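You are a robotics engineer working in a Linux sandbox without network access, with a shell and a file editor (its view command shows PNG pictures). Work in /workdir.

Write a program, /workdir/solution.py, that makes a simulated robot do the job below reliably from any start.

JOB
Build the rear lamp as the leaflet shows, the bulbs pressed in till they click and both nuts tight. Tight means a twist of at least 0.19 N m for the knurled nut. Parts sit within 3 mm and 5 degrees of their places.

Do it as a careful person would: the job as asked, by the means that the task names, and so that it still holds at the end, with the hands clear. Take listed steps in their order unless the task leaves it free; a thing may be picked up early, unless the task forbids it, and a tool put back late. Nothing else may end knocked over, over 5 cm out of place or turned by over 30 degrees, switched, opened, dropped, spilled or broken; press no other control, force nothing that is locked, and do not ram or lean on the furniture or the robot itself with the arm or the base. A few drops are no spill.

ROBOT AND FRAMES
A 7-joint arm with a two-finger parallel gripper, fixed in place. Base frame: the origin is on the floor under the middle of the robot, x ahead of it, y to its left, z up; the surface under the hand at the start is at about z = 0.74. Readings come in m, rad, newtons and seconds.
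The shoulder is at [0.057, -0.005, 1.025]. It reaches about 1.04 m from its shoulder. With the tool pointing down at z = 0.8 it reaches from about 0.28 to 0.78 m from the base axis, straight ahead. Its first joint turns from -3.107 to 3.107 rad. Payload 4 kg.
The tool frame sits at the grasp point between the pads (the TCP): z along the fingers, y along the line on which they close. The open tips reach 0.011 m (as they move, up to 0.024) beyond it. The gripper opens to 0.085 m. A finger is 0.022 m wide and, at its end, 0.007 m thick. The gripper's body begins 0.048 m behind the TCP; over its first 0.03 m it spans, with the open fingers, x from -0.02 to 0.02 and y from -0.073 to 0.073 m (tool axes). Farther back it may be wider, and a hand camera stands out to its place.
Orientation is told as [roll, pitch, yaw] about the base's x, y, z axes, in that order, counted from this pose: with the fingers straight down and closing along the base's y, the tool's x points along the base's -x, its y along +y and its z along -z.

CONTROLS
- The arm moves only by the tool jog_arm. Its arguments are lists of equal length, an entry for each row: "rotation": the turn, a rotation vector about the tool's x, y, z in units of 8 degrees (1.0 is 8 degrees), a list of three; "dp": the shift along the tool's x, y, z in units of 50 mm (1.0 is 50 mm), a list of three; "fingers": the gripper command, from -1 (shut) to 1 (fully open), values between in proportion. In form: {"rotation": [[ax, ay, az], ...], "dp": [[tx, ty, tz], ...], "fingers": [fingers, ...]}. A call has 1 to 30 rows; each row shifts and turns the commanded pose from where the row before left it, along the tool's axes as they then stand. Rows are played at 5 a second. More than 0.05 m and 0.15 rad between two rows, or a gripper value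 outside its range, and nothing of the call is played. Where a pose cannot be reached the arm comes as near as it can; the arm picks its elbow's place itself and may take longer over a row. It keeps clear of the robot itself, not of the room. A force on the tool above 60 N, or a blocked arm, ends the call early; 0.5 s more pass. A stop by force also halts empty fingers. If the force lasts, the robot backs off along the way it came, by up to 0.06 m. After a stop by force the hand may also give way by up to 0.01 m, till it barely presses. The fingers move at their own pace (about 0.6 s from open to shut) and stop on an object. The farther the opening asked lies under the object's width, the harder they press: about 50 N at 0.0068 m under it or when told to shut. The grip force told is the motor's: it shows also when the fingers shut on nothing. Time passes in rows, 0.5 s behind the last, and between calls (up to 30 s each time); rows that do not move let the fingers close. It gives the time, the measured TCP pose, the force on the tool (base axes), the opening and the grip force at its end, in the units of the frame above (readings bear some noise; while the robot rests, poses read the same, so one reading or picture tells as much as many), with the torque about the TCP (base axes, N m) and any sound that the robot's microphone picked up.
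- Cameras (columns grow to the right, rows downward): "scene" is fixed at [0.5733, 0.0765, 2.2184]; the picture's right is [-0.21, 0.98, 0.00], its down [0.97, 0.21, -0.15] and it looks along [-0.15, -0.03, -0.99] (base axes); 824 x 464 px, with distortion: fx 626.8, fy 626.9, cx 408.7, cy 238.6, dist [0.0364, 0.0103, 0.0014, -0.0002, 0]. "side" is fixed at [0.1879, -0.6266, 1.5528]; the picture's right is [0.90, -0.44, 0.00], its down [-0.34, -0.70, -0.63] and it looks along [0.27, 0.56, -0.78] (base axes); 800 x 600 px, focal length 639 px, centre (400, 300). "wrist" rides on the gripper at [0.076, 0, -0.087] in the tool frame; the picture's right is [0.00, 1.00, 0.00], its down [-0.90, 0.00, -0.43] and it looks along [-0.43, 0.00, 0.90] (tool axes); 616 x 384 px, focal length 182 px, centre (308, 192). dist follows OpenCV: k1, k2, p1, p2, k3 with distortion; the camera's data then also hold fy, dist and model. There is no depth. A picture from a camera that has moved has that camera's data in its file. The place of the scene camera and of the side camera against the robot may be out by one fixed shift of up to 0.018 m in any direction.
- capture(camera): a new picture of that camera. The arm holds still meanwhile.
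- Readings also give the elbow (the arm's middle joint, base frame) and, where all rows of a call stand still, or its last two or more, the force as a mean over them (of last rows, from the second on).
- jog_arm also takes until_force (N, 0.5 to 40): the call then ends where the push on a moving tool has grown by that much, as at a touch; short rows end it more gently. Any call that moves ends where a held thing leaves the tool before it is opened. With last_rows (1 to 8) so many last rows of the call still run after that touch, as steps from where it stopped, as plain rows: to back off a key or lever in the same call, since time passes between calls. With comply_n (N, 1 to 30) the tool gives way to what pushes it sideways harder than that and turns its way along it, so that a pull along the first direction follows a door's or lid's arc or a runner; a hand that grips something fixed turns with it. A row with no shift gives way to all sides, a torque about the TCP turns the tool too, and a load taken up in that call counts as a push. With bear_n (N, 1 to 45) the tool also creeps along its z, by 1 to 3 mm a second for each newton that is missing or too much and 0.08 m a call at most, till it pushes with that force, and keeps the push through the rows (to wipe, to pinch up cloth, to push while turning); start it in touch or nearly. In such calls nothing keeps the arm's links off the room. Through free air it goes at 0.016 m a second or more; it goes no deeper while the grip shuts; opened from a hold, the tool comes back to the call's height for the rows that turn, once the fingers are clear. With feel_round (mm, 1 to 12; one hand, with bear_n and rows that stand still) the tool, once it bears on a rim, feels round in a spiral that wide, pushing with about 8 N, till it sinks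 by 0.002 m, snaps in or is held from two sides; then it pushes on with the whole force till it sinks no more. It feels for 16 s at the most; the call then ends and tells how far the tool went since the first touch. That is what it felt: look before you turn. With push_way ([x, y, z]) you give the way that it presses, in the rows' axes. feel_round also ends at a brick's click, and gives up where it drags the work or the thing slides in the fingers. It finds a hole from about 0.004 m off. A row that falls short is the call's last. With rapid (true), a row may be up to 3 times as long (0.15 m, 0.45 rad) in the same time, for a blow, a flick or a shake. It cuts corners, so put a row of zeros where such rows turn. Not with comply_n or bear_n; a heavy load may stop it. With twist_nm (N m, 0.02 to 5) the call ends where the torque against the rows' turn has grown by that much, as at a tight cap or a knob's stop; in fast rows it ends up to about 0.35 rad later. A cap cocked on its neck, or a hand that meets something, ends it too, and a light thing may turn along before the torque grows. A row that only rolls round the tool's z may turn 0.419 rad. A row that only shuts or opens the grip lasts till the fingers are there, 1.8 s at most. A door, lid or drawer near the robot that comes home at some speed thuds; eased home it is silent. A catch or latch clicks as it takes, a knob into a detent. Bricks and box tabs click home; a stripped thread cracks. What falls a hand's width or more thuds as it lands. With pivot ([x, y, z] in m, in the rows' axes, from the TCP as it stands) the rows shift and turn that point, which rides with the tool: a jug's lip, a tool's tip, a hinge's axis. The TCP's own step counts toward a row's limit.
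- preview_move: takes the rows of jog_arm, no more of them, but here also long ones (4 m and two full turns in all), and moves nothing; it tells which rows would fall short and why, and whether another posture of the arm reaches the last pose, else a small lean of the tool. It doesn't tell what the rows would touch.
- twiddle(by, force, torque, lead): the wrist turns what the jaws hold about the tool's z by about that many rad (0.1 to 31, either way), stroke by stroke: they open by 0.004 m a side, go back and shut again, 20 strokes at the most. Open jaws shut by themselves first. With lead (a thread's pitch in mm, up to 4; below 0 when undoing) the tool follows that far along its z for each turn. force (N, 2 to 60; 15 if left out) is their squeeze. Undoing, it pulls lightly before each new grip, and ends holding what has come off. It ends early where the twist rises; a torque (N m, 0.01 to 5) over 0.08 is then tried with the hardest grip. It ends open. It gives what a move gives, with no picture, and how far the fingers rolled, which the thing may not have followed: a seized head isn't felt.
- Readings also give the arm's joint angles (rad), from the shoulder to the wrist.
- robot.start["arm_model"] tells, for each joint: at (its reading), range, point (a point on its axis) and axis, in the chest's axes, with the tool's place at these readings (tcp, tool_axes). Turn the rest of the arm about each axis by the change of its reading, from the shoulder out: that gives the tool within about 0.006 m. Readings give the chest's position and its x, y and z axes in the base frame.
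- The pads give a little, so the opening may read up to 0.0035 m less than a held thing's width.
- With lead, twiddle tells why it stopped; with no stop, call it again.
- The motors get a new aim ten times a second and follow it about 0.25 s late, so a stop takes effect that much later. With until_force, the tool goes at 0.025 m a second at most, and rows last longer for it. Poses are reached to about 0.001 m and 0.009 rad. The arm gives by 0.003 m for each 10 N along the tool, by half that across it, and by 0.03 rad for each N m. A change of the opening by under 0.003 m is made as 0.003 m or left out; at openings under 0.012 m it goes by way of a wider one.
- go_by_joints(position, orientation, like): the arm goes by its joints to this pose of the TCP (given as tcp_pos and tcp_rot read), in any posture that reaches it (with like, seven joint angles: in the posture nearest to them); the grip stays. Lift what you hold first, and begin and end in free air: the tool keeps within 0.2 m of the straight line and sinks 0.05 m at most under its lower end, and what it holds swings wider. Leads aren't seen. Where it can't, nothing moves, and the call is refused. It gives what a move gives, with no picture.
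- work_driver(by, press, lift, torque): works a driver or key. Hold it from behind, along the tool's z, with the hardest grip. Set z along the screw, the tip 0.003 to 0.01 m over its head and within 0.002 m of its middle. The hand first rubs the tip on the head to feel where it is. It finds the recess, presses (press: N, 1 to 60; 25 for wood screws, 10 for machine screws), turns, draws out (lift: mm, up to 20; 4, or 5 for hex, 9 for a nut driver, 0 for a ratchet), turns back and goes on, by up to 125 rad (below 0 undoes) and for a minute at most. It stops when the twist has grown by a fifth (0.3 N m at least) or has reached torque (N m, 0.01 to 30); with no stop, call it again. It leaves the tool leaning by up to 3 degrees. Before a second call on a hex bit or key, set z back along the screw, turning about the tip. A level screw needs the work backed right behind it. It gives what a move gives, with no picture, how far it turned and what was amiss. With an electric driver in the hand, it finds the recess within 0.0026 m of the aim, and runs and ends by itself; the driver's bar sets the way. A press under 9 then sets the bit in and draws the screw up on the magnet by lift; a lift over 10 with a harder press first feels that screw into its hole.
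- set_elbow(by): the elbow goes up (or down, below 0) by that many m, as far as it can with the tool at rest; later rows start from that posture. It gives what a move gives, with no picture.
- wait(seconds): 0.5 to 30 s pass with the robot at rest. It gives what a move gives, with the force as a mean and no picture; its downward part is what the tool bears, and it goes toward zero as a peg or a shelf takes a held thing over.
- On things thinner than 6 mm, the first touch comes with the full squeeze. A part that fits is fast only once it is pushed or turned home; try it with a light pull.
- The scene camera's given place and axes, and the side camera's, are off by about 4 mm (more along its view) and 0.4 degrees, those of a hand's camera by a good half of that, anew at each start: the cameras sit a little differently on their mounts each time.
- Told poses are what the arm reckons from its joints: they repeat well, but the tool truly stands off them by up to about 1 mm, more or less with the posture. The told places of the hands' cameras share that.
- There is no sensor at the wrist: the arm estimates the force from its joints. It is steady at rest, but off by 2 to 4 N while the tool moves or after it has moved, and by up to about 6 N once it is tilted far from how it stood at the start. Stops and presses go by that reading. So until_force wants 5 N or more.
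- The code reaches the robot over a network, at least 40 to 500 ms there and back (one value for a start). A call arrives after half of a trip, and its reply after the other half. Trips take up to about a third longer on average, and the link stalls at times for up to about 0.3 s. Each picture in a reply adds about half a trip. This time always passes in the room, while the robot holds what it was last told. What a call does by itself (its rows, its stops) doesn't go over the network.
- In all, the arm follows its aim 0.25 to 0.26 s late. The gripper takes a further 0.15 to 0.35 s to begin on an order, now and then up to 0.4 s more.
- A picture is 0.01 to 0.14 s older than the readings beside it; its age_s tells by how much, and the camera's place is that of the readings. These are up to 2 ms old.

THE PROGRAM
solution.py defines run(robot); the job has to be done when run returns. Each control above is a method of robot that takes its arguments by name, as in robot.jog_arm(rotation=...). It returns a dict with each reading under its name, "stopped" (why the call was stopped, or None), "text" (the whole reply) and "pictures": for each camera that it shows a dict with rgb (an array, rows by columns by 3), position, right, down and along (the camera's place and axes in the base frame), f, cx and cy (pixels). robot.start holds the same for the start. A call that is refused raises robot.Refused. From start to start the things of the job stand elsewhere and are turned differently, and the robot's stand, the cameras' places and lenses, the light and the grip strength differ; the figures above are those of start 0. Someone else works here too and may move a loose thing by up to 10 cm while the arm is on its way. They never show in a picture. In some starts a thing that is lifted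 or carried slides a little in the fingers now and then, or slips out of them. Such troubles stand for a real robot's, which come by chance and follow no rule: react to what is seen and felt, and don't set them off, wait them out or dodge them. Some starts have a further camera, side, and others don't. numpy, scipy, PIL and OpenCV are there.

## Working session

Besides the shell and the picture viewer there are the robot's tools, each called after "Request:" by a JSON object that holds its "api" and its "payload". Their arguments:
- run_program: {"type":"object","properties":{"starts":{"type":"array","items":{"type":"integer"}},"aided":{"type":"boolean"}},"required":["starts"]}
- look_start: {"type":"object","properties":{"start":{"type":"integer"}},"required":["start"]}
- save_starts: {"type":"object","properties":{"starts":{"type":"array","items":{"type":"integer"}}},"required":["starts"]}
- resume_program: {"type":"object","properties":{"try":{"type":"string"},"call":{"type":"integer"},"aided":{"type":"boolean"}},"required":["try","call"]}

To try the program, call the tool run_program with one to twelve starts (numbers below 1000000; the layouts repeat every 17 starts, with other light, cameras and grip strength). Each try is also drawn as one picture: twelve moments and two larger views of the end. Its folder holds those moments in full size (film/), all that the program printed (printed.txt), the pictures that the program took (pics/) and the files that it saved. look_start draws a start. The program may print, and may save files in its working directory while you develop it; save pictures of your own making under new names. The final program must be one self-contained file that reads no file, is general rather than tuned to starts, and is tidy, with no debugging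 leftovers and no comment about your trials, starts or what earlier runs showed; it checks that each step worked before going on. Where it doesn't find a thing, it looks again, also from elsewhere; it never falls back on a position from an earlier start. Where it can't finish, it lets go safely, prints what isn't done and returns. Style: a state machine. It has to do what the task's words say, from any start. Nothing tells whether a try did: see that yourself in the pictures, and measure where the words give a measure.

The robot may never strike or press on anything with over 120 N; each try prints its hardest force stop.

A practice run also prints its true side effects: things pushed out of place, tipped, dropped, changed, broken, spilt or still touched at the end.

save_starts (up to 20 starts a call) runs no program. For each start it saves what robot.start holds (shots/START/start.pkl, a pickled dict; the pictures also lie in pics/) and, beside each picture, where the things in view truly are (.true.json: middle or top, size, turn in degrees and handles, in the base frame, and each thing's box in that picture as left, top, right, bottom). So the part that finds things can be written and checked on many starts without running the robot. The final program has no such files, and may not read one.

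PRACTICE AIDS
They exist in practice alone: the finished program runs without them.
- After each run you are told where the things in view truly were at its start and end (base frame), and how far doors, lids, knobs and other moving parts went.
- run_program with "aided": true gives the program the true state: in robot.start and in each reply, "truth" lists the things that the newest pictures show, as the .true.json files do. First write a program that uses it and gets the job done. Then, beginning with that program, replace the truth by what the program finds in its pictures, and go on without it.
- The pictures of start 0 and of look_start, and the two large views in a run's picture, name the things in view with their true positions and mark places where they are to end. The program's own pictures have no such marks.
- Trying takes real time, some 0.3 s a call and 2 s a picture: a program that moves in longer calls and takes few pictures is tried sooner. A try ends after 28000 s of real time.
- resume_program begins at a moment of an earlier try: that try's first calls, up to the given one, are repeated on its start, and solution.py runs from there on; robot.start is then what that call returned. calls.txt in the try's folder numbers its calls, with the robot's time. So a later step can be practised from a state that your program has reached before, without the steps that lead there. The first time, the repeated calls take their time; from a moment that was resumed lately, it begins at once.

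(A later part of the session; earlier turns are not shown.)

```bash
cd /workdir; cat src/30_view.py src/35_stencil.py src/40_parts.py
```

```text
# ---------------------------------------------------------------- pictures and edge fitting

CAMERA_AT = vec(0.0757, 0.0, -0.0856)


def hand_hulls(width):
    """Convex pieces of the gripper in the tool frame, as the hand camera sees them."""
    tip, y = tip_reach(width), width / 2
    pad = box_corners((-0.011, 0.011), (y, y + 0.0075), (tip, tip - 0.038))
    back = np.vstack([box_corners((-0.008, 0.008), (y + 0.004, y + 0.011), (tip - 0.01,)),
                      box_corners((-0.0135, 0.0135), (y + 0.001, y + 0.021), (tip - 0.036, tip - 0.052))])
    links = np.vstack([box_corners((-0.0195, 0.0195), (y + 0.001, y + 0.016), (tip - 0.04,)),
                       box_corners((-0.0195, 0.0195), (y + 0.016, y + 0.033), (tip - 0.047,)),
                       box_corners((-0.0195, 0.0195), (0.004, 0.075), (-0.085,))])
    body = box_corners((-0.03, 0.03), (-0.03, 0.03), (-0.05, -0.085))
    return [body] + [piece * (1, side, 1) for piece in (pad, back, links) for side in (1, -1)]


class View:
    """A picture with its camera; for the hand camera also the tool's pose and what the gripper hides."""

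    def __init__(self, picture, width=None, mount=None):
        self.rgb = np.asarray(picture["rgb"], np.float32)
        self.size = vec(self.rgb.shape[1], self.rgb.shape[0])
        self.focal = vec(picture["f"], picture.get("fy", picture["f"]))
        self.centre = vec(picture["cx"], picture["cy"]) - 0.5
        self.distortion = picture.get("dist")
        axes = np.array([picture["right"], picture["down"], picture["along"]]).T
        self.told = Pose(picture["position"], Rotation.from_matrix(axes).as_matrix())
        self.camera = self.told
        self.width = width
        self.open = np.ones(self.rgb.shape[:2], np.uint8)
        if mount is not None:
            self.tool = self.told @ mount.told.inv()
            self.camera = self.tool @ mount.true
            for hull in hand_hulls(width):
                self.hide(self.tool(hull))

    def tints(self):
        return tints_of(self)

    def vivid(self):
        """The picture with a further channel that sets warm colours off against all others, lit or not."""
        r, _, b = cv2.split(self.rgb * self.gains)
        return np.dstack([0.5 * self.rgb, 110 * np.tanh((r - b - 15) / 35)])

    def gains(self):
        return (BENCH_RGB / bench_colour(self)).astype(np.float32)

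    def project(self, points, camera=None):
        camera = camera or self.camera
        local = (np.asarray(points, float) - camera.p) @ camera.R
        xy = local[..., :2] / np.maximum(local[..., 2:], 1e-3)
        if self.distortion is not None:
            k1, k2, p1, p2, k3 = self.distortion
            x, y = xy[..., 0], xy[..., 1]
            r2 = np.minimum(x * x + y * y, 4.0)
            gain = 1 + r2 * (k1 + r2 * (k2 + r2 * k3))
            xy = np.stack([x * gain + 2 * p1 * x * y + p2 * (r2 + 2 * x * x),
                           y * gain + p1 * (r2 + 2 * y * y) + 2 * p2 * x * y], -1)
        return xy * self.focal + self.centre

    def hide(self, points, grow=2):
        """Leaves the outline of a convex body out of all later measurements."""
        hull = cv2.convexHull(np.clip(self.project(points), -4000, 4000).round().astype(np.int32))
        cv2.fillConvexPoly(self.open, hull, 0)
        cv2.polylines(self.open, [hull], True, 0, 2 * grow - 1)

    def masked(self, hulls, afresh=False):
        """A twin of this view with further bodies left out."""
        twin = copy.copy(self)
        twin.open = np.ones_like(self.open) if afresh else self.open.copy()
        for hull in hulls:
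            twin.hide(hull)
        return twin

    def sample(self, image, pixels, how=cv2.INTER_LINEAR):
        pixels = np.clip(pixels, -100, 10000).astype(np.float32)
        grid = pixels.reshape(len(pixels), -1, 2)
        values = cv2.remap(image, grid[..., 0], grid[..., 1], how, borderMode=cv2.BORDER_CONSTANT)
        return values.reshape(pixels.shape[:-1] + image.shape[2:])

    def sees(self, points):
        return self.sample(self.open, self.project(points), cv2.INTER_NEAREST) > 0

    def tint_at(self, name, points):
        """How much the picture looks like that kind of surface at each point; 0 where it is hidden."""
        return self.sample(self.tints[name], self.project(points)) * self.sees(points)

    def find_edges(self, points, tangents, reach, vivid):
        """Looks across each model edge for a change of colour: its pixel, its normal and its strength."""
        at = self.project(points)
        along = self.project(points + 1e-4 * tangents) - at
        along /= np.maximum(np.linalg.norm(along, axis=1, keepdims=True), 1e-9)
        normal = np.stack([-along[:, 1], along[:, 0]], 1)
        offsets = np.arange(-reach - 1, reach + 1.01, 0.25)
        across = at[:, None] + offsets[None, :, None] * normal[:, None]
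        image = self.vivid if vivid else self.rgb
        profile = sum(self.sample(image, across + side * along[:, None], cv2.INTER_CUBIC) for side in (-0.7, 0, 0.7))
        slope = np.linalg.norm(profile[:, 4:] - profile[:, :-4], axis=2) / 3
        offsets = offsets[2:-2]
        peak = (slope[:, 1:-1] >= slope[:, :-2]) & (slope[:, 1:-1] >= slope[:, 2:])
        merit = np.sqrt(slope[:, 1:-1]) * np.exp(-0.5 * (offsets[1:-1] / (0.9 * reach)) ** 2) * peak
        best, rows = merit.argmax(1) + 1, np.arange(len(at))
        left, top, right = (slope[rows, best + k] for k in (-1, 0, 1))
        offset = offsets[best] + 0.125 * (left - right) / np.minimum(left - 2 * top + right, -1e-6)
        seen = self.sample(self.open, across[:, ::4], cv2.INTER_NEAREST).min(1) > 0
        return at + np.clip(offset, -reach, reach)[:, None] * normal, normal, top * (merit.max(1) > 0), seen


class Mount:
    """The hand camera in the tool frame: as the robot tells it, and as it truly sits."""

    def __init__(self):
        lean = math.asin(0.4305)
        along = vec(-math.sin(lean), 0, math.cos(lean))
        self.told = Pose(CAMERA_AT, np.array([[0, 1, 0], np.cross(along, [0, 1, 0]), along]).T)
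        self.true = self.told


class Edges:
    """Points on a model's edges, in its own frame, with their tangents."""

    def __init__(self, *pieces, vivid=False):
        self.vivid = vivid
        self.points = np.vstack([piece[0] for piece in pieces])
        self.tangents = np.vstack([piece[1] for piece in pieces])


def ring(centre, radius, count):
    """A level circle: points, tangents and outward normals."""
    angles = (np.arange(count) + 0.5) * 2 * math.pi / count
    out = np.stack([np.cos(angles), np.sin(angles), np.zeros(count)], 1)
    return np.array(centre) + radius * out, np.cross(UP, out), out


def only(piece, keep):
    return tuple(part[keep] for part in piece)


def facing(piece, eye):
    """Which points of a rim have their wall turned towards the eye."""
    return np.einsum("ij,ij->i", eye - piece[0], piece[2]) > 0


def flanks(centre, radius, low, high, eye, count):
    """The two outlines of an upright cylinder."""
    towards = flat(eye - np.array(centre))
    angle = math.acos(min(1.0, radius / max(norm(towards), 1e-6)))
    points = [flat(centre) + radius * heading(bearing(towards) + side * angle) + UP * z
              for side in (1, -1) for z in np.linspace(low, high, count)]
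    return np.array(points), np.repeat([UP, -UP], count, axis=0)


class Fit:
    """The result of matching a model to pictures."""

    def __init__(self, x, share, count, spread):
        self.x, self.share, self.count, self.spread = x, share, count, spread


def fit_edges(items, sigma, reaches=(6, 3, 1.5, 1.5), least=10.0):
    """Finds the parameters x, with the prior spreads sigma, that lay model edges on picture edges.

    Each item is (view, model, place): model(eye) gives the edges seen from a point, and place(x) gives
    the model's pose and the camera's (None for the view's own).
    """
    sigma = np.array(sigma, float)
    x = np.zeros(len(sigma))
    for reach in reaches:
        matches, seen_count = [], 0
        for view, model, place in items:
            pose, camera = place(x)
            back = view.camera @ (camera or view.camera).inv() @ pose
            edges = model(back.inv()(view.camera.p))
            pixels, normals, strength, seen = view.find_edges(back(edges.points), edges.tangents @ back.R.T, reach, edges.vivid)
            good = seen & (strength > least)
            seen_count += int(seen.sum())
            matches.append((view, place, edges.points[good], pixels[good], normals[good]))

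        def misses(u):
            parts = []
            for view, place, points, pixels, normals in matches:
                pose, camera = place(u * sigma)
                parts.append(np.einsum("ij,ij->i", view.project(pose(points), camera) - pixels, normals))
            return np.concatenate(parts)

        u, scale = x / sigma, max(0.35, reach / 4)
        for _ in range(4):
            miss = misses(u)
            slopes = np.stack([(misses(u + 1e-3 * e) - miss) * 1e3 for e in np.eye(len(u))], 1)
            for _ in range(3):
                weight = 1 / (1 + (miss / scale) ** 2) / (3 * scale) ** 2
                information = slopes.T @ (slopes * weight[:, None]) + np.eye(len(u))
                step = -np.linalg.solve(information, slopes.T @ (weight * miss) + u)
                u, miss = u + step, miss + slopes @ step
        x = u * sigma
    count = int((np.abs(misses(u)) < 0.7).sum())
    return Fit(x, count / max(seen_count, 1), count, np.sqrt(np.diag(np.linalg.inv(information))) * sigma)


# ---------------------------------------------------------------- finding things by colour and shape

TABLE = 0.74
BENCH_RGB = vec(110, 140, 156)


def ramp(x, start, end):
    return np.clip((x - start) / (end - start), 0, 1)


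def bench_colour(view):
    """The colour of the bench top in this picture: the bluest of the common ones."""
    spots = np.array([heading(a) * r + UP * TABLE for a in np.arange(-1.2, 1.7, 0.02) for r in np.arange(0.25, 0.95, 0.01)])
    colours = view.sample(view.rgb, view.project(spots[view.sees(spots)]))
    colours = colours[colours.sum(1) > 150]
    if len(colours) < 50:
        return BENCH_RGB
    blue = (colours[:, 2] - colours[:, 0]) / (colours.sum(1) + 30)
    middle = np.sort(blue)[int(0.88 * len(blue))]
    for _ in range(4):
        middle = blue[abs(blue - middle) < 0.025].mean()
    return np.median(colours[abs(blue - middle) < 0.025], 0)


def tints_of(view):
    """For each kind of surface, how much every pixel looks like it, from 0 to 1."""
    r, g, b = cv2.split(cv2.GaussianBlur(view.rgb, (0, 0), 0.6) * view.gains)
    total = r + g + b + 30
    warm, leafy, light = (r - b) / total, (2 * g - r - b) / total, (r + g + b) / float(BENCH_RGB.sum())
    plain = ramp(abs(leafy - 0.02), 0.13, 0.07)
    grey = plain * ramp(warm, -0.08, -0.045) * ramp(warm, 0.13, 0.07)
    tints = {"bench": plain * ramp(warm, -0.045, -0.075),
             "grey": grey,
             "dark": grey * ramp(light, 1.15, 0.75),
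             "pale": grey * ramp(light, 0.75, 1.15),
             "white": grey * ramp(light, 1.0, 1.4),
             "green": ramp(leafy, 0.1, 0.17) * ramp(warm, 0.06, 0.0),
             "amber": ramp(warm, 0.24, 0.34) * ramp(leafy, -0.3, -0.15) * ramp(light, 0.45, 0.7),
             "red": ramp(leafy, -0.15, -0.3),
             "wood": ramp(warm, 0.04, 0.12) * ramp(leafy, -0.25, -0.12),
             "brass": ramp(warm, 0.0, 0.14) * ramp(leafy, 0.02, 0.08)}
    return {**tints, **{"no " + name: 1 - tint for name, tint in tints.items()}}


class Stencil:
    """How a thing looks from above. Each layer is (tint, region(x, y), weight); the score is their product."""

    def __init__(self, half, cell, yaws, least, *layers):
        self.half, self.cell, self.yaws, self.least, self.layers = half, cell, yaws, least, layers

    def grid(self, radius):
        ticks = np.arange(-math.ceil(radius / self.cell), math.ceil(radius / self.cell) + 1) * self.cell
        return np.meshgrid(ticks, ticks, indexing="ij")

    def find(self, view, centre, radius, yaws=None, leniency=1.0):
        """The best places within radius of centre and at its height, as (score, pose), best first."""
        x, y = self.grid(radius + self.half)
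        pixels = view.project(np.stack([x, y, 0 * x], -1) + centre)
        seen = view.sample(view.open, pixels, cv2.INTER_NEAREST).astype(np.float32)
        plans = [view.sample(view.tints[tint], pixels) * seen for tint, _, _ in self.layers]
        u, v = self.grid(self.half)
        best, best_yaw = np.zeros_like(seen), np.zeros_like(seen)
        for yaw in self.yaws if yaws is None else yaws:
            score = (np.hypot(x, y) < radius).astype(np.float32)
            along, across = u * math.cos(yaw) + v * math.sin(yaw), v * math.cos(yaw) - u * math.sin(yaw)
            for plan, (_, region, weight) in zip(plans, self.layers):
                mask = region(along, across).astype(np.float32)
                tint, share = (cv2.filter2D(image, -1, mask / mask.sum()) for image in (plan, seen))
                score *= np.clip(tint / np.maximum(0.7 * share + 0.3, 0.6), 0, 1) ** weight
            best_yaw[score > best] = yaw
            best = np.maximum(best, score)
        found = []
        while len(found) < 4 and best.max() > leniency * self.least:
            at = np.unravel_index(best.argmax(), best.shape)
            found.append((float(best[at]), upright(centre + vec(x[at], y[at], 0), best_yaw[at])))
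            best[np.hypot(x - x[at], y - y[at]) < min(self.half, 0.05)] = 0
        return found


def disc(inner, outer, places=(0.0,)):
    return lambda x, y: sum((inner <= np.hypot(x - at, y)) & (np.hypot(x - at, y) < outer) for at in places) > 0


def strip(half_x, y_from, y_to):
    return lambda x, y: (abs(x) < half_x) & (y_from <= abs(y)) & (abs(y) < y_to)


def without(region, gap):
    return lambda x, y: region(x, y) & ~gap(x, y)


HALF_TURN, FULL_TURN = np.radians(np.arange(0, 180, 5)), np.radians(np.arange(0, 360, 30))


# ---------------------------------------------------------------- the kit
# Each part's frame sits in the middle of its underside, z up; a plate's x runs along it.
# The housing's frame sits in the middle of its top face, x towards the amber end.

PITCH, STUD_X, STUD_R, STUD_TOP = 0.062, 0.125, 0.003, 0.036
SOCKET_TOP, HOUSING_TOP = 0.014, 0.032
PLATE_HALF = vec(0.14, 0.029)
LENS_R, LENS_TOP, FLANGE_R, FLANGE_TOP = 0.023, 0.032, 0.0265, 0.003
NUT_R, NUT_TOP = 0.013, 0.017
CAP_R, CAP_TOP, GLASS_R, BULB_TOP = 0.0072, 0.018, 0.009, 0.038
BULB_LIES = math.radians(85)
SOCKETS, STUDS = (PITCH, 0.0, -PITCH), (STUD_X, -STUD_X)
LAMP_HALF, LAMP_TOP, RAIL_TOP = vec(0.1428, 0.0318), SOCKET_TOP + LENS_TOP, 0.014
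PAD_DEPTH, FINGER_HALF = 0.007, 0.011
STIFF = 1e-5


def rounded_rectangle(half, corner, z):
    """The rim of a plate: points, tangents and outward normals."""
    points, normals = [], []
    for side in (1, -1):
        for x in np.linspace(-1, 1, 45) * (half[0] - corner):
            points.append((x, side * half[1], z))
            normals.append((0, side, 0))
        for y in np.linspace(-1, 1, 8) * (half[1] - corner):
            points.append((side * half[0], y, z))
            normals.append((side, 0, 0))
        for angle in (0.3, 0.8, 1.3, -0.3, -0.8, -1.3):
            out = heading(angle) * (side, 1, 1)
            points.append(vec(*((half - corner) * np.sign(out[:2])), z) + corner * out)
            normals.append(out)
    return np.array(points), np.cross(UP, normals), np.array(normals, float)


def lathe(profile, centre=(0, 0, 0)):
    """Points on a turned body, from its (radius, height) profile."""
    return np.vstack([ring(vec(*centre) + UP * z, radius, 48)[0] for radius, z in profile])


def outline(body, eye, count):
    """The outline of a convex body as seen from the eye."""
    look = turn(swing(UP, unit(body.mean(0) - eye)))
    local = (body - eye) @ look
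    image = (1000 * local[:, :2] / local[:, 2:]).astype(np.float32)
    corners = cv2.convexHull(image, returnPoints=False).ravel()
    corners = np.r_[corners, corners[0]]
    ends = np.r_[0, np.cumsum(np.linalg.norm(np.diff(image[corners], axis=0), axis=1))]
    at = (np.arange(count) + 0.5) * ends[-1] / count
    piece = np.searchsorted(ends, at) - 1
    steps = np.diff(body[corners], axis=0)[piece]
    part = (at - ends[piece]) / (ends[piece + 1] - ends[piece])
    return body[corners][piece] + steps * part[:, None], steps / np.linalg.norm(steps, axis=1, keepdims=True)


def clean_rim(rim, eye):
    """The stretches of a top rim that hide their wall, so that they make one edge only."""
    sight = eye - rim[0]
    return only(rim, np.einsum("ij,ij->i", sight, rim[2]) < 0.04 * np.linalg.norm(sight, axis=1))


def hole(centre, radius, count):
    points, tangents, out = ring(centre, radius, count)
    return points, tangents, -out


def socket_edges(eye):
    rims = [(ring((x, 0, SOCKET_TOP), 0.0107, 24), hole((x, 0, SOCKET_TOP), 0.0075, 24)) for x in SOCKETS]
    return [clean_rim(outer, eye) for outer, _ in rims] + [inner for _, inner in rims]


def stud_edges(eye, low):
    return [flanks((x, 0, 0), STUD_R, low, STUD_TOP - 0.003, eye, 8) for x in STUDS
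            if norm(flat(eye) - (x, 0, 0)) > 0.3 * eye[2]]


def housing_edges(eye):
    rim = rounded_rectangle(LAMP_HALF, 0.0144, 0.0)
    return Edges(clean_rim(rim, eye), *socket_edges(eye), *stud_edges(eye, 0.008))


def pad_edges(width):
    """The edges of the pads' inner faces, in the tool frame."""
    tip = tip_reach(width)
    ends = [(x, side * width / 2, tip) for side in (1, -1) for x in np.linspace(-0.008, 0.006, 8)]
    backs = [(-0.0107, side * width / 2, tip - z) for side in (1, -1) for z in np.linspace(0.004, 0.03, 12)]
    return Edges((np.array(ends), np.tile([1.0, 0, 0], (len(ends), 1))), (np.array(backs), np.tile(UP, (len(backs), 1))))


def fit_pose(views, model, guess, sigma, reaches=(6, 3, 1.5, 1.5)):
    """Refines a pose in one or more views; sigma tells how far it may shift and turn in its own axes."""
    fit = fit_edges([(view, model, lambda x: (guess.nudged(x), None)) for view in views], sigma, reaches)
    return guess.nudged(fit.x), fit


def calibrate(views, mount, housing):
    """Finds the hand camera's true seat and the housing together, from the housing and the open fingers."""
    def seat(x):
        return Pose(mount.true.p + x[:3], turn(x[3:6]) @ mount.true.R)

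    def housing_at(x):
        return housing.nudged(vec(*x[6:9], 0, 0, x[9]))

    items = []
    for view in views:
        bare = view.masked([], afresh=True)
        items.append((view, housing_edges, lambda x, view=view: (housing_at(x), view.tool @ seat(x))))
        items.append((bare, lambda eye, view=view: pad_edges(view.width),
                      lambda x, view=view: (view.tool, view.tool @ seat(x))))
    fit = fit_edges(items, [0.004] * 3 + [0.007] * 3 + [0.006, 0.006, 0.0002, 0.04], (8, 6, 4, 2, 1.5, 1.5))
    return seat(fit.x), housing_at(fit.x), fit


class Grasp:
    """A way to take a part: the pads close on the anchor, with the finger tips no lower than the floor.

    A direct grasp is one from which the part can be fitted; from the others it is first laid down elsewhere.
    """

    def __init__(self, anchor, floor, yaw, pitch, width, gap, cost, direct):
        R = tool_axes(yaw, pitch)
        tip = anchor + PAD_DEPTH * R[:, 2]
        tip[2] = max(tip[2], floor + FINGER_HALF * abs(math.sin(pitch)))
        self.tool = Pose(tip - tip_reach(width) * R[:, 2], R)
        self.width, self.opening, self.cost, self.direct = width, width + 2 * gap, cost, direct


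class Part:
    """What all parts share. The heights of a fitting are those of the underside, above the housing's top."""

    squeeze = 0.002
    lever = 0.03
    aside = 0.0
    headings = ()
    play = (0.002, 0.002, 0.0003, 0.002, 0.002, STIFF)

    def colour_share(self, view, pose):
        points = pose(self.skin)
        return float(view.tint_at(self.tint, points).sum() / max(view.sees(points).sum(), len(points) / 3))

    def lying(self, pose):
        """How the part comes to rest when it is let go in this pose."""
        return upright(pose.p, pose.yaw)

    def seat_yaws(self, held):
        """The part's turns on the lamp that bring the hand to one of the allowed headings."""
        return [angle - bearing(held.R[1]) + math.pi / 2 for angle in self.headings]


class Plate(Part):
    """A flat part with three windows and a stud hole at each end."""

    squeeze, lever, aside = 0.06, STUD_X, 0.07
    play = (0.002, 0.002, 0.0005, 0.01, 0.005, 0.02)
    skin = box_corners((-0.113, -0.1, -0.031, 0.031, 0.1, 0.113), (-0.02, 0.02), (0.004,))

    def __init__(self, name, tint, thickness, window, seat, entry, dip, collar=0.0):
        self.name, self.tint, self.thickness, self.window, self.collar = name, tint, thickness, window, collar
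        self.seat, self.entry, self.dip = seat, entry, dip
        self.aim, self.enough = seat - 0.003, seat + 0.003
        self.body = box_corners(np.linspace(-1, 1, 9) * PLATE_HALF[0], PLATE_HALF[1] * vec(-1, 1), (0, thickness + collar))
        self.plan_height = RAIL_TOP + thickness
        self.stencil = Stencil(0.15, 0.004, HALF_TURN, 0.4,
                               (tint, without(strip(0.135, 0, 0.026), disc(0, window + 0.003, SOCKETS)), 1.5),
                               ("no " + tint, disc(window - 0.012, window - 0.003, SOCKETS), 0.7),
                               ("bench", strip(0.13, 0.034, 0.044), 0.5))

    def edges(self, eye):
        top = self.thickness
        pieces = [clean_rim(rounded_rectangle(PLATE_HALF, 0.0123, top), eye)]
        pieces += [ring((x, 0, top), 0.0033, 12) for x in STUDS]
        pieces += [clean_rim(hole((x, 0, top + self.collar), self.window, 36), eye) for x in SOCKETS]
        return Edges(*pieces)

    def guesses(self, spot):
        level = [(spot.at_height(TABLE + z), [0.005, 0.005, 0.0005, 0.002, 0.002, 0.05], 1.0) for z in (RAIL_TOP, 0.0)]
        leaning = [(spot.at_height(TABLE + 0.01).nudged(vec(0, 0, 0, roll, 0, 0)), [0.005, 0.005, 0.005, 0.12, 0.06, 0.05], 0.9)
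                   for roll in (0.0, 0.3, -0.3)]
        return level + leaning

    def grasps(self, pose):
        roll = abs(pose.R[2, 1])
        width = 2 * PLATE_HALF[1] * math.sqrt(1 - roll ** 2) + self.thickness * roll
        found = []
        for side in (1, -1):
            yaw = bearing(-side * pose.R[:, 0])
            for x, cost in ((0.031, 0.0), (0.0, 0.2), (0.06, 0.4), (-0.031, 0.5), (-0.07, 1.0), (0.08, 1.0)):
                floor = max(TABLE + 0.001, pose((side * x, 0, 0))[2] - PLATE_HALF[1] * roll - self.dip)
                for pitch in (0.0, -0.2, 0.2, -0.4, 0.4, -0.7):
                    for gap in (0.01, 0.005):
                        found.append(Grasp(pose((side * x, 0, self.thickness / 2 - PLATE_HALF[1] * roll)), floor, yaw, pitch, width,
                                           gap, cost + 2 * abs(pitch) + (0.3 if gap < 0.01 else 0),
                                           roll < 0.06 and abs(x) < 0.065))
            if self.window > 0.02:
                found += [Grasp(pose((x, 0, self.thickness / 2)), TABLE + 0.003, yaw + math.pi / 2, pitch,
                                PITCH - 2 * self.window + 0.004, 0.014, 0.3 + abs(pitch), False)
                          for x in (-PITCH / 2, PITCH / 2) for pitch in (0.0, -0.4, -0.7, -0.85, -1.0)]
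        return found

    def seat_yaws(self, held):
        return [0.0, math.pi]


class Lens(Part):
    dome = lathe([(LENS_R, FLANGE_TOP), (LENS_R, LENS_TOP - 0.002), (LENS_R - 0.0017, LENS_TOP - 0.0003)])
    body = np.vstack([dome, lathe([(FLANGE_R, 0), (FLANGE_R, FLANGE_TOP)])])[::4]
    skin = box_corners((-0.012, 0, 0.012), (-0.012, 0, 0.012), (0.012, 0.024))
    plan_height = 0.025
    seat = SOCKET_TOP
    entry, aim, enough = seat + 0.01, seat - 0.003, seat + 0.003
    headings = (0.0, math.pi)

    def __init__(self, tint):
        self.name, self.tint = tint + " lens", tint
        self.stencil = Stencil(0.05, 0.002, [0.0], 0.45, (tint, disc(0, 0.021), 2.0),
                               ("no " + ("pale" if tint == "white" else tint), disc(0.036, 0.048), 2.0))

    def edges(self, eye):
        dome = outline(self.dome, eye, 64)
        top, flange = ring((0, 0, LENS_TOP - 0.001), LENS_R - 0.0004, 48), ring((0, 0, FLANGE_TOP), FLANGE_R, 48)
        return Edges(only(dome, dome[0][:, 2] > 0.012), only(top, facing(top, eye)), only(flange, facing(flange, eye)))

    def guesses(self, spot):
        return [(spot.at_height(TABLE).shifted(by), [0.004, 0.004, 0.0005, 0.002, 0.002, STIFF], 1.0)
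                for by in box_corners((0, -0.007, 0.007), (0, -0.007, 0.007), (0,))]

    def grasps(self, pose):
        return [Grasp(pose((0, 0, 0.019)), pose.p[2] + 0.008, yaw, pitch, 2 * LENS_R, 0.012, 2 * abs(pitch), abs(pitch) < 0.45)
                for yaw in FULL_TURN for pitch in (0.0, -0.2, 0.2, -0.4, 0.4, -0.6, -0.8)]


class Nut(Part):
    name, tint, squeeze = "nut", "grey", 0.003
    body = lathe([(NUT_R, 0), (NUT_R, NUT_TOP)])[::4]
    skin = ring((0, 0, NUT_TOP - 0.003), 0.008, 12)[0]
    plan_height = 0.014
    seat = 0.023
    entry, aim, enough = STUD_TOP + 0.003, STUD_TOP - 0.012, STUD_TOP - 0.004
    headings = FULL_TURN
    stencil = Stencil(0.03, 0.0015, [0.0], 0.45, ("grey", disc(0.004, 0.012), 1.5), ("no wood", disc(0, 0.018), 2.0),
                      ("no grey", disc(0.02, 0.029), 2.0), ("bench", disc(0.02, 0.029), 0.5))

    def edges(self, eye):
        return Edges(ring((0, 0, NUT_TOP - 0.0005), NUT_R - 0.0001, 40), ring((0, 0, NUT_TOP), 0.003, 20))

    def guesses(self, spot):
        return [(spot.at_height(TABLE).shifted(by), [0.003, 0.003, 0.0003, 0.002, 0.002, STIFF], 1.0)
                for by in box_corners((0, -0.004, 0.004), (0, -0.004, 0.004), (0,))]

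    def grasps(self, pose):
        return [Grasp(pose((0, 0, 0.013)), pose.p[2] + 0.004, yaw, pitch, 2 * NUT_R, 0.009, 2 * abs(pitch), pitch == 0)
                for yaw in FULL_TURN for pitch in (0.0, -0.3, 0.3, -0.55, -0.8)]


class Bulb(Part):
    name, tint = "bulb", "brass"
    cap = lathe([(CAP_R - 0.0015, 0), (CAP_R, 0.0018), (CAP_R, CAP_TOP)])
    glass = lathe([(CAP_R, CAP_TOP), (GLASS_R, CAP_TOP + 0.004), (GLASS_R, BULB_TOP - 0.004), (0.006, BULB_TOP)])
    body = np.vstack([cap, glass])[::6]
    skin = box_corners((-0.003, 0.003), (-0.003, 0.003), (0.004, 0.009, 0.014))
    plan_height = 0.009
    play = (0.0005, 0.002, 0.003, 0.1, 0.02, STIFF)
    seat = 0.0
    entry, aim, enough = SOCKET_TOP + 0.003, SOCKET_TOP - 0.009, SOCKET_TOP - 0.006
    headings = [side * angle for side in (1, -1) for angle in (0.7, 1.0, 1.3, 1.84, 2.14, 2.44)]
    stencil = Stencil(0.025, 0.0015, [0.0], 0.3, ("brass", disc(0, 0.007), 1.0),
                      ("no wood", disc(0.014, 0.024), 1.5), ("bench", disc(0.014, 0.024), 0.5))

    def edges(self, eye):
        cap, glass = outline(self.cap, eye, 56), outline(self.glass, eye, 24)
        neck = ring((0, 0, CAP_TOP), CAP_R, 24)
        return Edges(only(cap, cap[0][:, 2] < CAP_TOP - 0.001), only(neck, facing(neck, eye)),
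                     only(glass, glass[0][:, 2] > CAP_TOP + 0.003), vivid=True)

    def guesses(self, spot):
        middle = spot.at_height(TABLE + 0.0077)
        return [(middle @ upright((0, 0, 0), yaw) @ Pose(R=turn([0, BULB_LIES, 0])) @ Pose(UP * -CAP_TOP / 2),
                 [0.0005, 0.003, 0.003, 0.3, 0.03, STIFF], 1.0) for yaw in FULL_TURN]

    def lying(self, pose):
        return pose

    def grasps(self, pose):
        along, floor = bearing(pose.R[:, 2]), TABLE + 0.002
        found = [Grasp(pose((0, 0, 0.027)), floor + 0.001, along, -math.pi / 4, 2 * GLASS_R, gap, cost, True)
                 for gap, cost in ((0.01, 0.0), (0.005, 0.3))]
        for flip in (0.0, math.pi):
            for pitch in (0.0, -0.4, 0.4, -0.7, -0.9):
                for skew in (0.0, 0.4, -0.4):
                    cost = abs(pitch) + 2 * abs(skew)
                    found.append(Grasp(pose((0, 0, 0.024)), floor, along + flip + skew, pitch, 2 * GLASS_R, 0.007 + 0.02 * abs(skew), cost, False))
                found.append(Grasp(pose((0, 0, BULB_TOP / 2)), floor, along + flip + math.pi / 2, pitch, BULB_TOP, 0.008, 1 + abs(pitch), False))
        return found


GASKET = Plate("gasket", "green", 0.004, 0.0118, seat=0.0, entry=STUD_TOP + 0.003, dip=0.001)
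REFLECTOR = Plate("reflector", "pale", 0.010, 0.0175, seat=0.004, entry=STUD_TOP + 0.003, dip=0.001, collar=0.006)
BEZEL = Plate("bezel", "grey", 0.006, 0.0238, seat=SOCKET_TOP + FLANGE_TOP, entry=LAMP_TOP + 0.003, dip=-0.0003)
NUT, BULB = Nut(), Bulb()
STEPS = ([(GASKET, 0.0), (REFLECTOR, 0.0)] + [(BULB, x) for x in SOCKETS]
         + [(Lens(tint), x) for tint, x in zip(("amber", "red", "white"), SOCKETS)]
         + [(BEZEL, 0.0)] + [(NUT, x) for x in STUDS])

HOUSING_STENCIL = Stencil(0.17, 0.004, HALF_TURN, 0.2, ("dark", without(strip(0.135, 0, 0.028), disc(0, 0.015, SOCKETS)), 2.0),
                          ("wood", strip(0.16, 0.036, 0.054), 0.7), ("no dark", strip(0.16, 0.036, 0.054), 0.5),
                          ("no bench", disc(0, 0.022, SOCKETS), 1.0))
LEAFLET_STENCIL = Stencil(0.24, 0.005, None, 0.2, ("white", lambda x, y: (abs(y) < 0.205) & (0 < x) & (x < 0.025), 1.0),
                          ("no bench", lambda x, y: (abs(y) < 0.2) & (0 < x) & (x < 0.1), 2.0),
                          ("bench", lambda x, y: (abs(y) < 0.22) & (-0.03 < x) & (x < 0), 1.0),
                          ("bench", strip(0.015, 0.215, 0.235), 0.3))
```

```bash
cd /workdir; cat src/50_bench.py; cat hooks.py build.sh resume.py ed.py
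```

```text
# ---------------------------------------------------------------- the bench and what stands on it

CLUTTER = 0.036
LEAFLET_HALF, LEAFLET_DEPTH, LEAFLET_TOP = 0.21, 0.2, 0.275
LEAFLET_BODY = np.vstack([box_corners((0, LEAFLET_DEPTH), (-LEAFLET_HALF, LEAFLET_HALF), (0,)),
                          box_corners((0.08, LEAFLET_DEPTH), (-LEAFLET_HALF, LEAFLET_HALF), (LEAFLET_TOP,))])
LAMP_BODY = box_corners(*[(-h, h) for h in LAMP_HALF], (-0.02, SOCKET_TOP))


def finger_points(opening, width):
    """Points on the open fingers, as low as they come while they close to a width; tool frame."""
    y, tip = opening / 2, tip_reach(width)
    finger = box_corners((-0.012, -0.004, 0.004, 0.012), (y + 0.001, y + 0.009), tip - vec(0, 0.01, 0.02, 0.03))
    return np.vstack([finger, finger * (1, -1, 1)])


def hand_points(opening):
    """Points on the hand behind the fingers, its camera and the wrist; tool frame."""
    y, tip = opening / 2, tip_reach(opening)
    knuckle = np.vstack([box_corners((-0.0135, 0, 0.0135), (y, y + 0.021), (tip - 0.036,)),
                         box_corners((-0.0195, 0, 0.0195), (y + 0.016, y + 0.033), (tip - 0.047,)),
                         box_corners((-0.02, 0.02), (0.045, 0.073), (-0.08,))])
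    palm = box_corners((-0.03, 0, 0.03), (-0.025, 0, 0.025), (-0.05, -0.08))
    camera = Mount().told(box_corners((-0.023, 0, 0.023), (-0.023, 0, 0.023), (0.002, -0.026)))
    boxes = np.vstack([box_corners((-0.06,), (-0.025, 0, 0.025), (-0.11, -0.15)), box_corners((0.085,), (-0.045, 0, 0.045), (-0.18,))])
    wrist = lathe([(0.048, -0.13), (0.048, -0.2), (0.055, -0.26), (0.07, -0.32)])[::6]
    return np.vstack([knuckle, knuckle * (1, -1, 1), palm, camera, boxes, wrist])


class Bench:
    """Knows where the lamp and the leaflet stand, and so where the hand may go."""

    def __init__(self):
        self.lamp = None
        self.leaflet = None

    def hulls(self):
        """The bodies that are left out when a loose part is looked for."""
        studs = [self.lamp(NUT.body + (x, 0, NUT.seat)) for x in STUDS]
        sockets = [self.lamp(Lens.body + (x, 0, Lens.seat)) for x in SOCKETS]
        return [self.lamp(LAMP_BODY), *studs, *sockets] + ([self.leaflet(LEAFLET_BODY)] if self.leaflet else [])

    def headroom(self, points, floor, margin):
        """How far the lowest of the points is above the floor, the lamp and the leaflet, each grown by margin."""
        ground = np.full(len(points), floor)
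        if self.lamp:
            inside = (abs(self.lamp.inv()(points)[:, :2]) < LAMP_HALF + margin).all(1)
            ground[inside] = self.lamp.p[2] + LAMP_TOP + min(margin, 0.012)
        if self.leaflet:
            x, y, _ = self.leaflet.inv()(points).T
            spare = margin + 0.008
            inside = (abs(y) < LEAFLET_HALF + spare) & (-spare < x) & (x < LEAFLET_DEPTH + spare)
            ground = np.maximum(ground, inside * (TABLE + np.minimum(3.3 * (x + spare), LEAFLET_TOP + spare)))
        return float((points[:, 2] - ground).min())

    def risk(self, tool, opening, width, views):
        """Infinite if the hand would hit something known; else grows with its low points not seen over bare bench."""
        fingers, hand = tool(finger_points(opening, width)), tool(hand_points(opening))
        if self.headroom(fingers, TABLE - 0.002, 0.003) < 0 or self.headroom(hand, TABLE + 0.008, 0.006) < 0:
            return math.inf
        points = np.vstack([fingers, hand])
        bare = np.max([view.tint_at("bench", points) for view in views], axis=0)
        return 0.6 * float(ramp(bare, 0.5, 0.2) @ ramp(points[:, 2] - TABLE, CLUTTER + 0.004, 0.012))

    def routes(self, start, goal, points, centre):
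        """Ways from start to goal that keep the points clear of everything, as low as they can; shortest first."""
        found = []
        for dip in (0.0, 0.1, 0.3):
            for extra_turns in (0, 1, -1):
                way = [start] + arc(start, goal, centre, dip, extra_turns)
                needs = vec(*(pose.p[2] - min(0, self.headroom(pose(points), TABLE + CLUTTER + 0.012, 0.02)) for pose in way))
                apart = np.maximum(abs(np.subtract.outer(range(len(way)), range(len(way)))) - 1, 0)
                way = [pose.at_height(z) for pose, z in zip(way, (needs - 0.03 * apart).max(1))]
                found.append(line(start, way[0]) + way[1:] + line(way[-1], goal))
        return sorted(found, key=len)


def lamp_edges(done):
    """The model of the lamp with these parts on it, in the housing's frame."""
    plates = [part for part, _ in done if isinstance(part, Plate)]
    if not plates:
        return housing_edges
    top = plates[-1]

    def edges(eye):
        plate = top.edges(eye - UP * top.seat)
        sockets = socket_edges(eye) if top is not BEZEL else []
        return Edges((plate.points + UP * top.seat, plate.tangents), *sockets, *stud_edges(eye, top.seat + top.thickness + 0.003))
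    return edges


def fit_held(view, part, held):
    """Finds a part anew in the hand; it can shift and swivel between the pads more than across them."""
    pads = Pose(UP * (tip_reach(view.width) - PAD_DEPTH))
    fits = []
    for shift in (0.0, 0.003, -0.003):
        start = held.shifted(vec(shift, 0, 0))
        pose, fit = fit_pose([view], part.edges, view.tool @ start, part.play, (3, 1.5, 1.5))
        fits.append((fit.count - 1000 * abs(shift), view.tool.inv() @ pose, fit))

    def slid(x):
        return pads.nudged(x) @ pads.inv() @ held

    fit = fit_edges([(view, part.edges, lambda x: (view.tool @ slid(x), None))],
                    (0.004, 0.001, 0.004, 0.01, 0.08, 0.02), (8, 5, 3, 1.5, 1.5))
    fits.append((0.65 * fit.count, slid(fit.x), fit))
    LOG(view, part, held, fits)
    return max(fits, key=lambda entry: entry[0])[1:]


def looks_right(view, part, pose, fit):
    return fit.share > 0.55 and fit.count > 20 and part.colour_share(view, pose) > 0.45


def locate(view, part, near, radius=0.13):
    """The pose of such a part near a point, from a close picture; None if there is none."""
    found = []
    for score, spot in part.stencil.find(view, flat(near) + UP * (TABLE + part.plan_height), radius, leniency=0.4):
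        fits = [(*fit_pose([view], part.edges, guess, sigma), trust) for guess, sigma, trust in part.guesses(spot)]
        pose, fit, _ = max(fits, key=lambda entry: entry[1].count * entry[2])
        if looks_right(view, part, pose, fit):
            found.append((fit.share + score - norm(flat(pose.p - near)), pose))
    return max(found, key=lambda entry: entry[0])[1] if found else None




# ==== practice hooks (never part of the final file)
import pickle, time, traceback, builtins, io, base64, zlib
np.set_printoptions(precision=4, suppress=True, linewidth=220)
_S = {'shots': [], 'job': None, 'state': '', 'truth': None, 'n': 0, 'snaps': {}, 'log': None, 'brief': []}
def log(*a):
    _S['log'].write(' '.join(str(x) for x in a) + '\n'); _S['log'].flush()
def print(*a):
    log('>>', *a); j = _S['job']; _S['brief'].append('%s@%d/%d' % (' '.join(str(x) for x in a)[:60].replace('trouble: ', '!'), len(j.done), _S['n']))
def _true(part):
    return [t for t in (_S['truth'] or []) if part.name in t['name']]
def _parts(): return list({id(p): p for p, _ in STEPS}.values())
def _plain(o):
    if isinstance(o, Part): return ('@part', o.name)
    if isinstance(o, (Pose, Mount, Bench, Grasp)): return ('@obj', type(o).__name__, {k: _plain(v) for k, v in o.__dict__.items()})
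    if isinstance(o, (View, _Spy, Job, Hand, Arm, Kinematics)): return ('@skip',)
    if callable(o): return ('@state', getattr(o, '__name__', ''))
    if isinstance(o, (list, tuple)): return type(o)(_plain(x) for x in o)
    if isinstance(o, dict): return {k: _plain(v) for k, v in o.items() if k not in ('pictures',)}
    return o
def _fancy(o, job):
    if isinstance(o, tuple) and o and isinstance(o[0], str) and o[0][:1] == '@':
        if o[0] == '@part': return next(p for p in _parts() if p.name == o[1])
        if o[0] == '@state': return getattr(job, o[1], None)
        if o[0] == '@skip': return None
        C = globals()[o[1]]; x = C() if C is not Grasp else object.__new__(C); x.__dict__.update({k: _fancy(v, job) for k, v in o[2].items()}); return x
    if isinstance(o, (list, tuple)): return type(o)(_fancy(x, job) for x in o)
    if isinstance(o, dict): return {k: _fancy(v, job) for k, v in o.items()}
    return o
class _Spy:
    def __init__(self, robot, start): self._r = robot; self.start = start; self.Refused = robot.Refused
    def __getattr__(self, name):
        f = getattr(self._r, name)
        def call(**kw):
            r = f(**kw); _S['n'] += 1
            if r.get('truth') is not None and (name == 'capture' and kw['camera'] == 'wrist'): _S['truth'] = r['truth']
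            if name == 'capture':
                j = _S['job']; p = dict(r['pictures'][kw['camera']]); m = j.hand.mount
                p['rgb'] = cv2.imencode('.png', p['rgb'])[1]
                _S['shots'].append(dict(tag='%s %s' % (_S['state'], kw['camera']), pic=p, width=j.arm.width, mount=(m.true.p, m.true.R), cam=kw['camera'], call=_S['n'], truth=r.get('truth'), step=len(j.done), shift=j.hand.fixed.get(kw['camera']),
                    joints=j.arm.joints, lamp=j.bench.lamp and (j.bench.lamp.p, j.bench.lamp.R), leaflet=j.bench.leaflet and (j.bench.leaflet.p, j.bench.leaflet.R), held=j.hand.held and (j.hand.held.p, j.hand.held.R), pose=j.pose and (j.pose.p, j.pose.R)))
            elif r.get('stopped') or r.get('heard') or name == 'twiddle' or _S['state'] in VERBOSE:
                st = r.get('stopped') or ''
                log('      #%d %s t=%.0f p=%s F=%s T=%s w=%.4f/%.0f stop=%r heard=%r %s' % (_S['n'], name, r['clock'], r['tcp_pos'], r['wrist_force'], r['torque'], r['width'], r['gripper_force'], 'touch' if 'as was asked' in st else st[:200], r.get('heard'), r.get('fingers rolled', '')))
                if 'left the tool' in st: _S['brief'].append('SLIP(%s)' % _S['state'])
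            return r
        return call
VERBOSE = ('press',)
def _wrap_state(name):
    f = getattr(Job, name)
    def g(self):
        _S['state'] = name; a = self.arm
        _S['snaps'].setdefault(_S['n'], (name, [_plain(o.__dict__) for o in (self, self.hand, self.arm)]))
        log('[%s] step %d call %d shot %d t=%.0f p=%s q=%s' % (name, len(self.done), _S['n'], len(_S['shots']), a.reply['clock'], a.pose.p.round(3), a.joints.round(1)))
        t0 = time.process_time(); r = f(self)
        if name == 'survey' or name == 'calibrate':
            m = self.hand.mount
            log('    lamp', self.bench.lamp.p, round(self.bench.lamp.yaw, 4), 'leaflet', self.bench.leaflet.p, round(self.bench.leaflet.yaw, 2), 'mount', ((m.true.p - m.told.p) * 1000).round(1), (turn_of(m.true.R @ m.told.R.T) * 1000).round(1))
        if name == 'find' and self.pose: log('    found', self.part.name, self.pose(self.part.body.mean(0)), 'tilt %.2f' % self.pose.tilt, [(t['centre'], t['tilt']) for t in _true(self.part)])
        if name == 'plan' and r == self.take:
            g_ = self.part.grasps(self.pose)[self.choice]
            log('    grasp', self.choice, 'cost %.2f risk %.2f ease %.2f pitch %.2f w %.3f' % (g_.cost, self.bench.risk(g_.tool, g_.opening, g_.width, [self.view]), self.kin.ease(g_.tool), g_.tool.tilt, g_.width), 'rest', self.resting_place and self.resting_place.p, 'cpu %.1f' % (time.process_time() - t0))
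        if name == 'bring' and self.hand.carries: log('    lined up', ((self.bench.lamp.inv() @ a.pose @ self.hand.held)([(0, 0, 0), (self.part.lever, 0, 0)]).ravel() * 1000).round(1))
        if name == 'check' and _S['truth']: log('    true', [(self.bench.lamp.inv()(t['centre']) * 1000).round(1).tolist() + [t['tilt']] for t in _true(self.done[-1][0] if r == self.next_step else self.part)])
        return r
    g.__name__ = name; setattr(Job, name, g)
for _n in 'survey calibrate find plan take lay_down bring insert press run_down check tighten recover give_up finish inspect clear mend fetch_back shove nudge'.split():
    if hasattr(Job, _n): _wrap_state(_n)
_fp, _cal = fit_pose, calibrate
def fit_pose(views, model, guess, sigma, reaches=(6, 3, 1.5, 1.5)):
    P, f = _fp(views, model, guess, sigma, reaches)
    if _S['state'] != 'find' and (len(reaches) != 3 or not hasattr(model, '__self__')): log('      fit', np.round(f.x * 1000, 1), 'share %.2f n %d' % (f.share, f.count))
    return P, f
def LOG(view, part, held, fits):
    c = vec(0, 0, (part.body[:, 2].max() + part.body[:, 2].min()) / 2)
    T = _true(part); tt = min(T, key=lambda t: norm(vec(*t['centre']) - view.tool.p)) if T else None
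    log('      held was', (held(c) * 1000).round(1), ' | '.join('%s %d t%.0f' % (((h(c) - held(c)) * 1000).round(1), f.count, math.degrees((view.tool @ h).tilt)) for _, h, f in fits), 'pick', int(np.argmax([f[0] for f in fits])), 'share %.2f' % max(fits, key=lambda e: e[0])[2].share,
          'TRUE', tt and ((view.tool.inv()(tt['centre']) - held(c)) * 1000).round(1), tt and tt['tilt'])
def calibrate(views, mount, housing):
    r = _cal(views, mount, housing); log('      cal', np.round(r[2].x * 1000, 1), 'share %.2f n %d' % (r[2].share, r[2].count)); return r
def run(robot):
    _S['log'] = open('log.txt', 'w'); start = dict(robot.start); snap = None
    if 'SNAPSHOT' in globals():
        first, _S['n'], snap = pickle.loads(zlib.decompress(base64.b64decode(SNAPSHOT))); start = {**first, **{k: v for k, v in start.items() if k not in ('pictures', 'arm_model')}}
    else: first = {**start, 'pictures': dict.fromkeys(start['pictures'])}
    job = _S['job'] = Job(_Spy(robot, start))
    try:
        if snap:
            for o, d in zip((job, job.hand, job.arm), snap[1]):
                o.__dict__.update({k: _fancy(v, job) for k, v in d.items() if not (isinstance(v, tuple) and v == ('@skip',)) and k != 'survey_views'})
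            job.bench = job.hand.bench
            state = getattr(job, snap[0])
            if 'RESUME' in globals(): state = RESUME(job) or state
            job.run(state)
        else: job.run(job.survey)
    except BaseException: log(traceback.format_exc()); builtins.print(traceback.format_exc()[-600:])
    finally:
        pickle.dump(_S['shots'], open('shots.pkl', 'wb')); pickle.dump((first, _S['snaps']), open('snaps.pkl', 'wb')); builtins.print('; '.join(_S['brief'])[-700:])
#!/bin/bash
# build.sh extra... : concatenates src/*.py and the extra files into solution.py
cd /workdir; cat src/*.py "$@" > solution.py; python3 -m py_compile solution.py
"""resume.py RUN.START CALL [extra files]: builds solution.py to go on from that snapshot"""
import sys, pickle, glob, zlib, base64, subprocess
run, start = sys.argv[1].split('.'); call = int(sys.argv[2])
d = glob.glob(f'/workdir/runs/{int(run):03d}_start{start}')[0]
first, snaps = pickle.load(open(d + '/snaps.pkl', 'rb'))
open('/workdir/v/snap.py', 'w').write('\nSNAPSHOT = %r\n' % base64.b64encode(zlib.compress(pickle.dumps((first, call, snaps[call])))).decode())
subprocess.run(['/workdir/build.sh', 'hooks.py', 'v/snap.py', *sys.argv[3:]]); print(d, snaps[call][0])
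def sub(f,a,b):
    f='/workdir/src/'+f if '/' not in f else f
    s=open(f).read(); assert s.count(a)==1,(f,a,s.count(a)); open(f,'w').write(s.replace(a,b))
def cut(f,a,b,new):
    f='/workdir/src/'+f if '/' not in f else f
    s=open(f).read(); i=s.index(a); j=s.index(b,i+1) if b else len(s); open(f,'w').write(s[:i]+new+s[j:])
```

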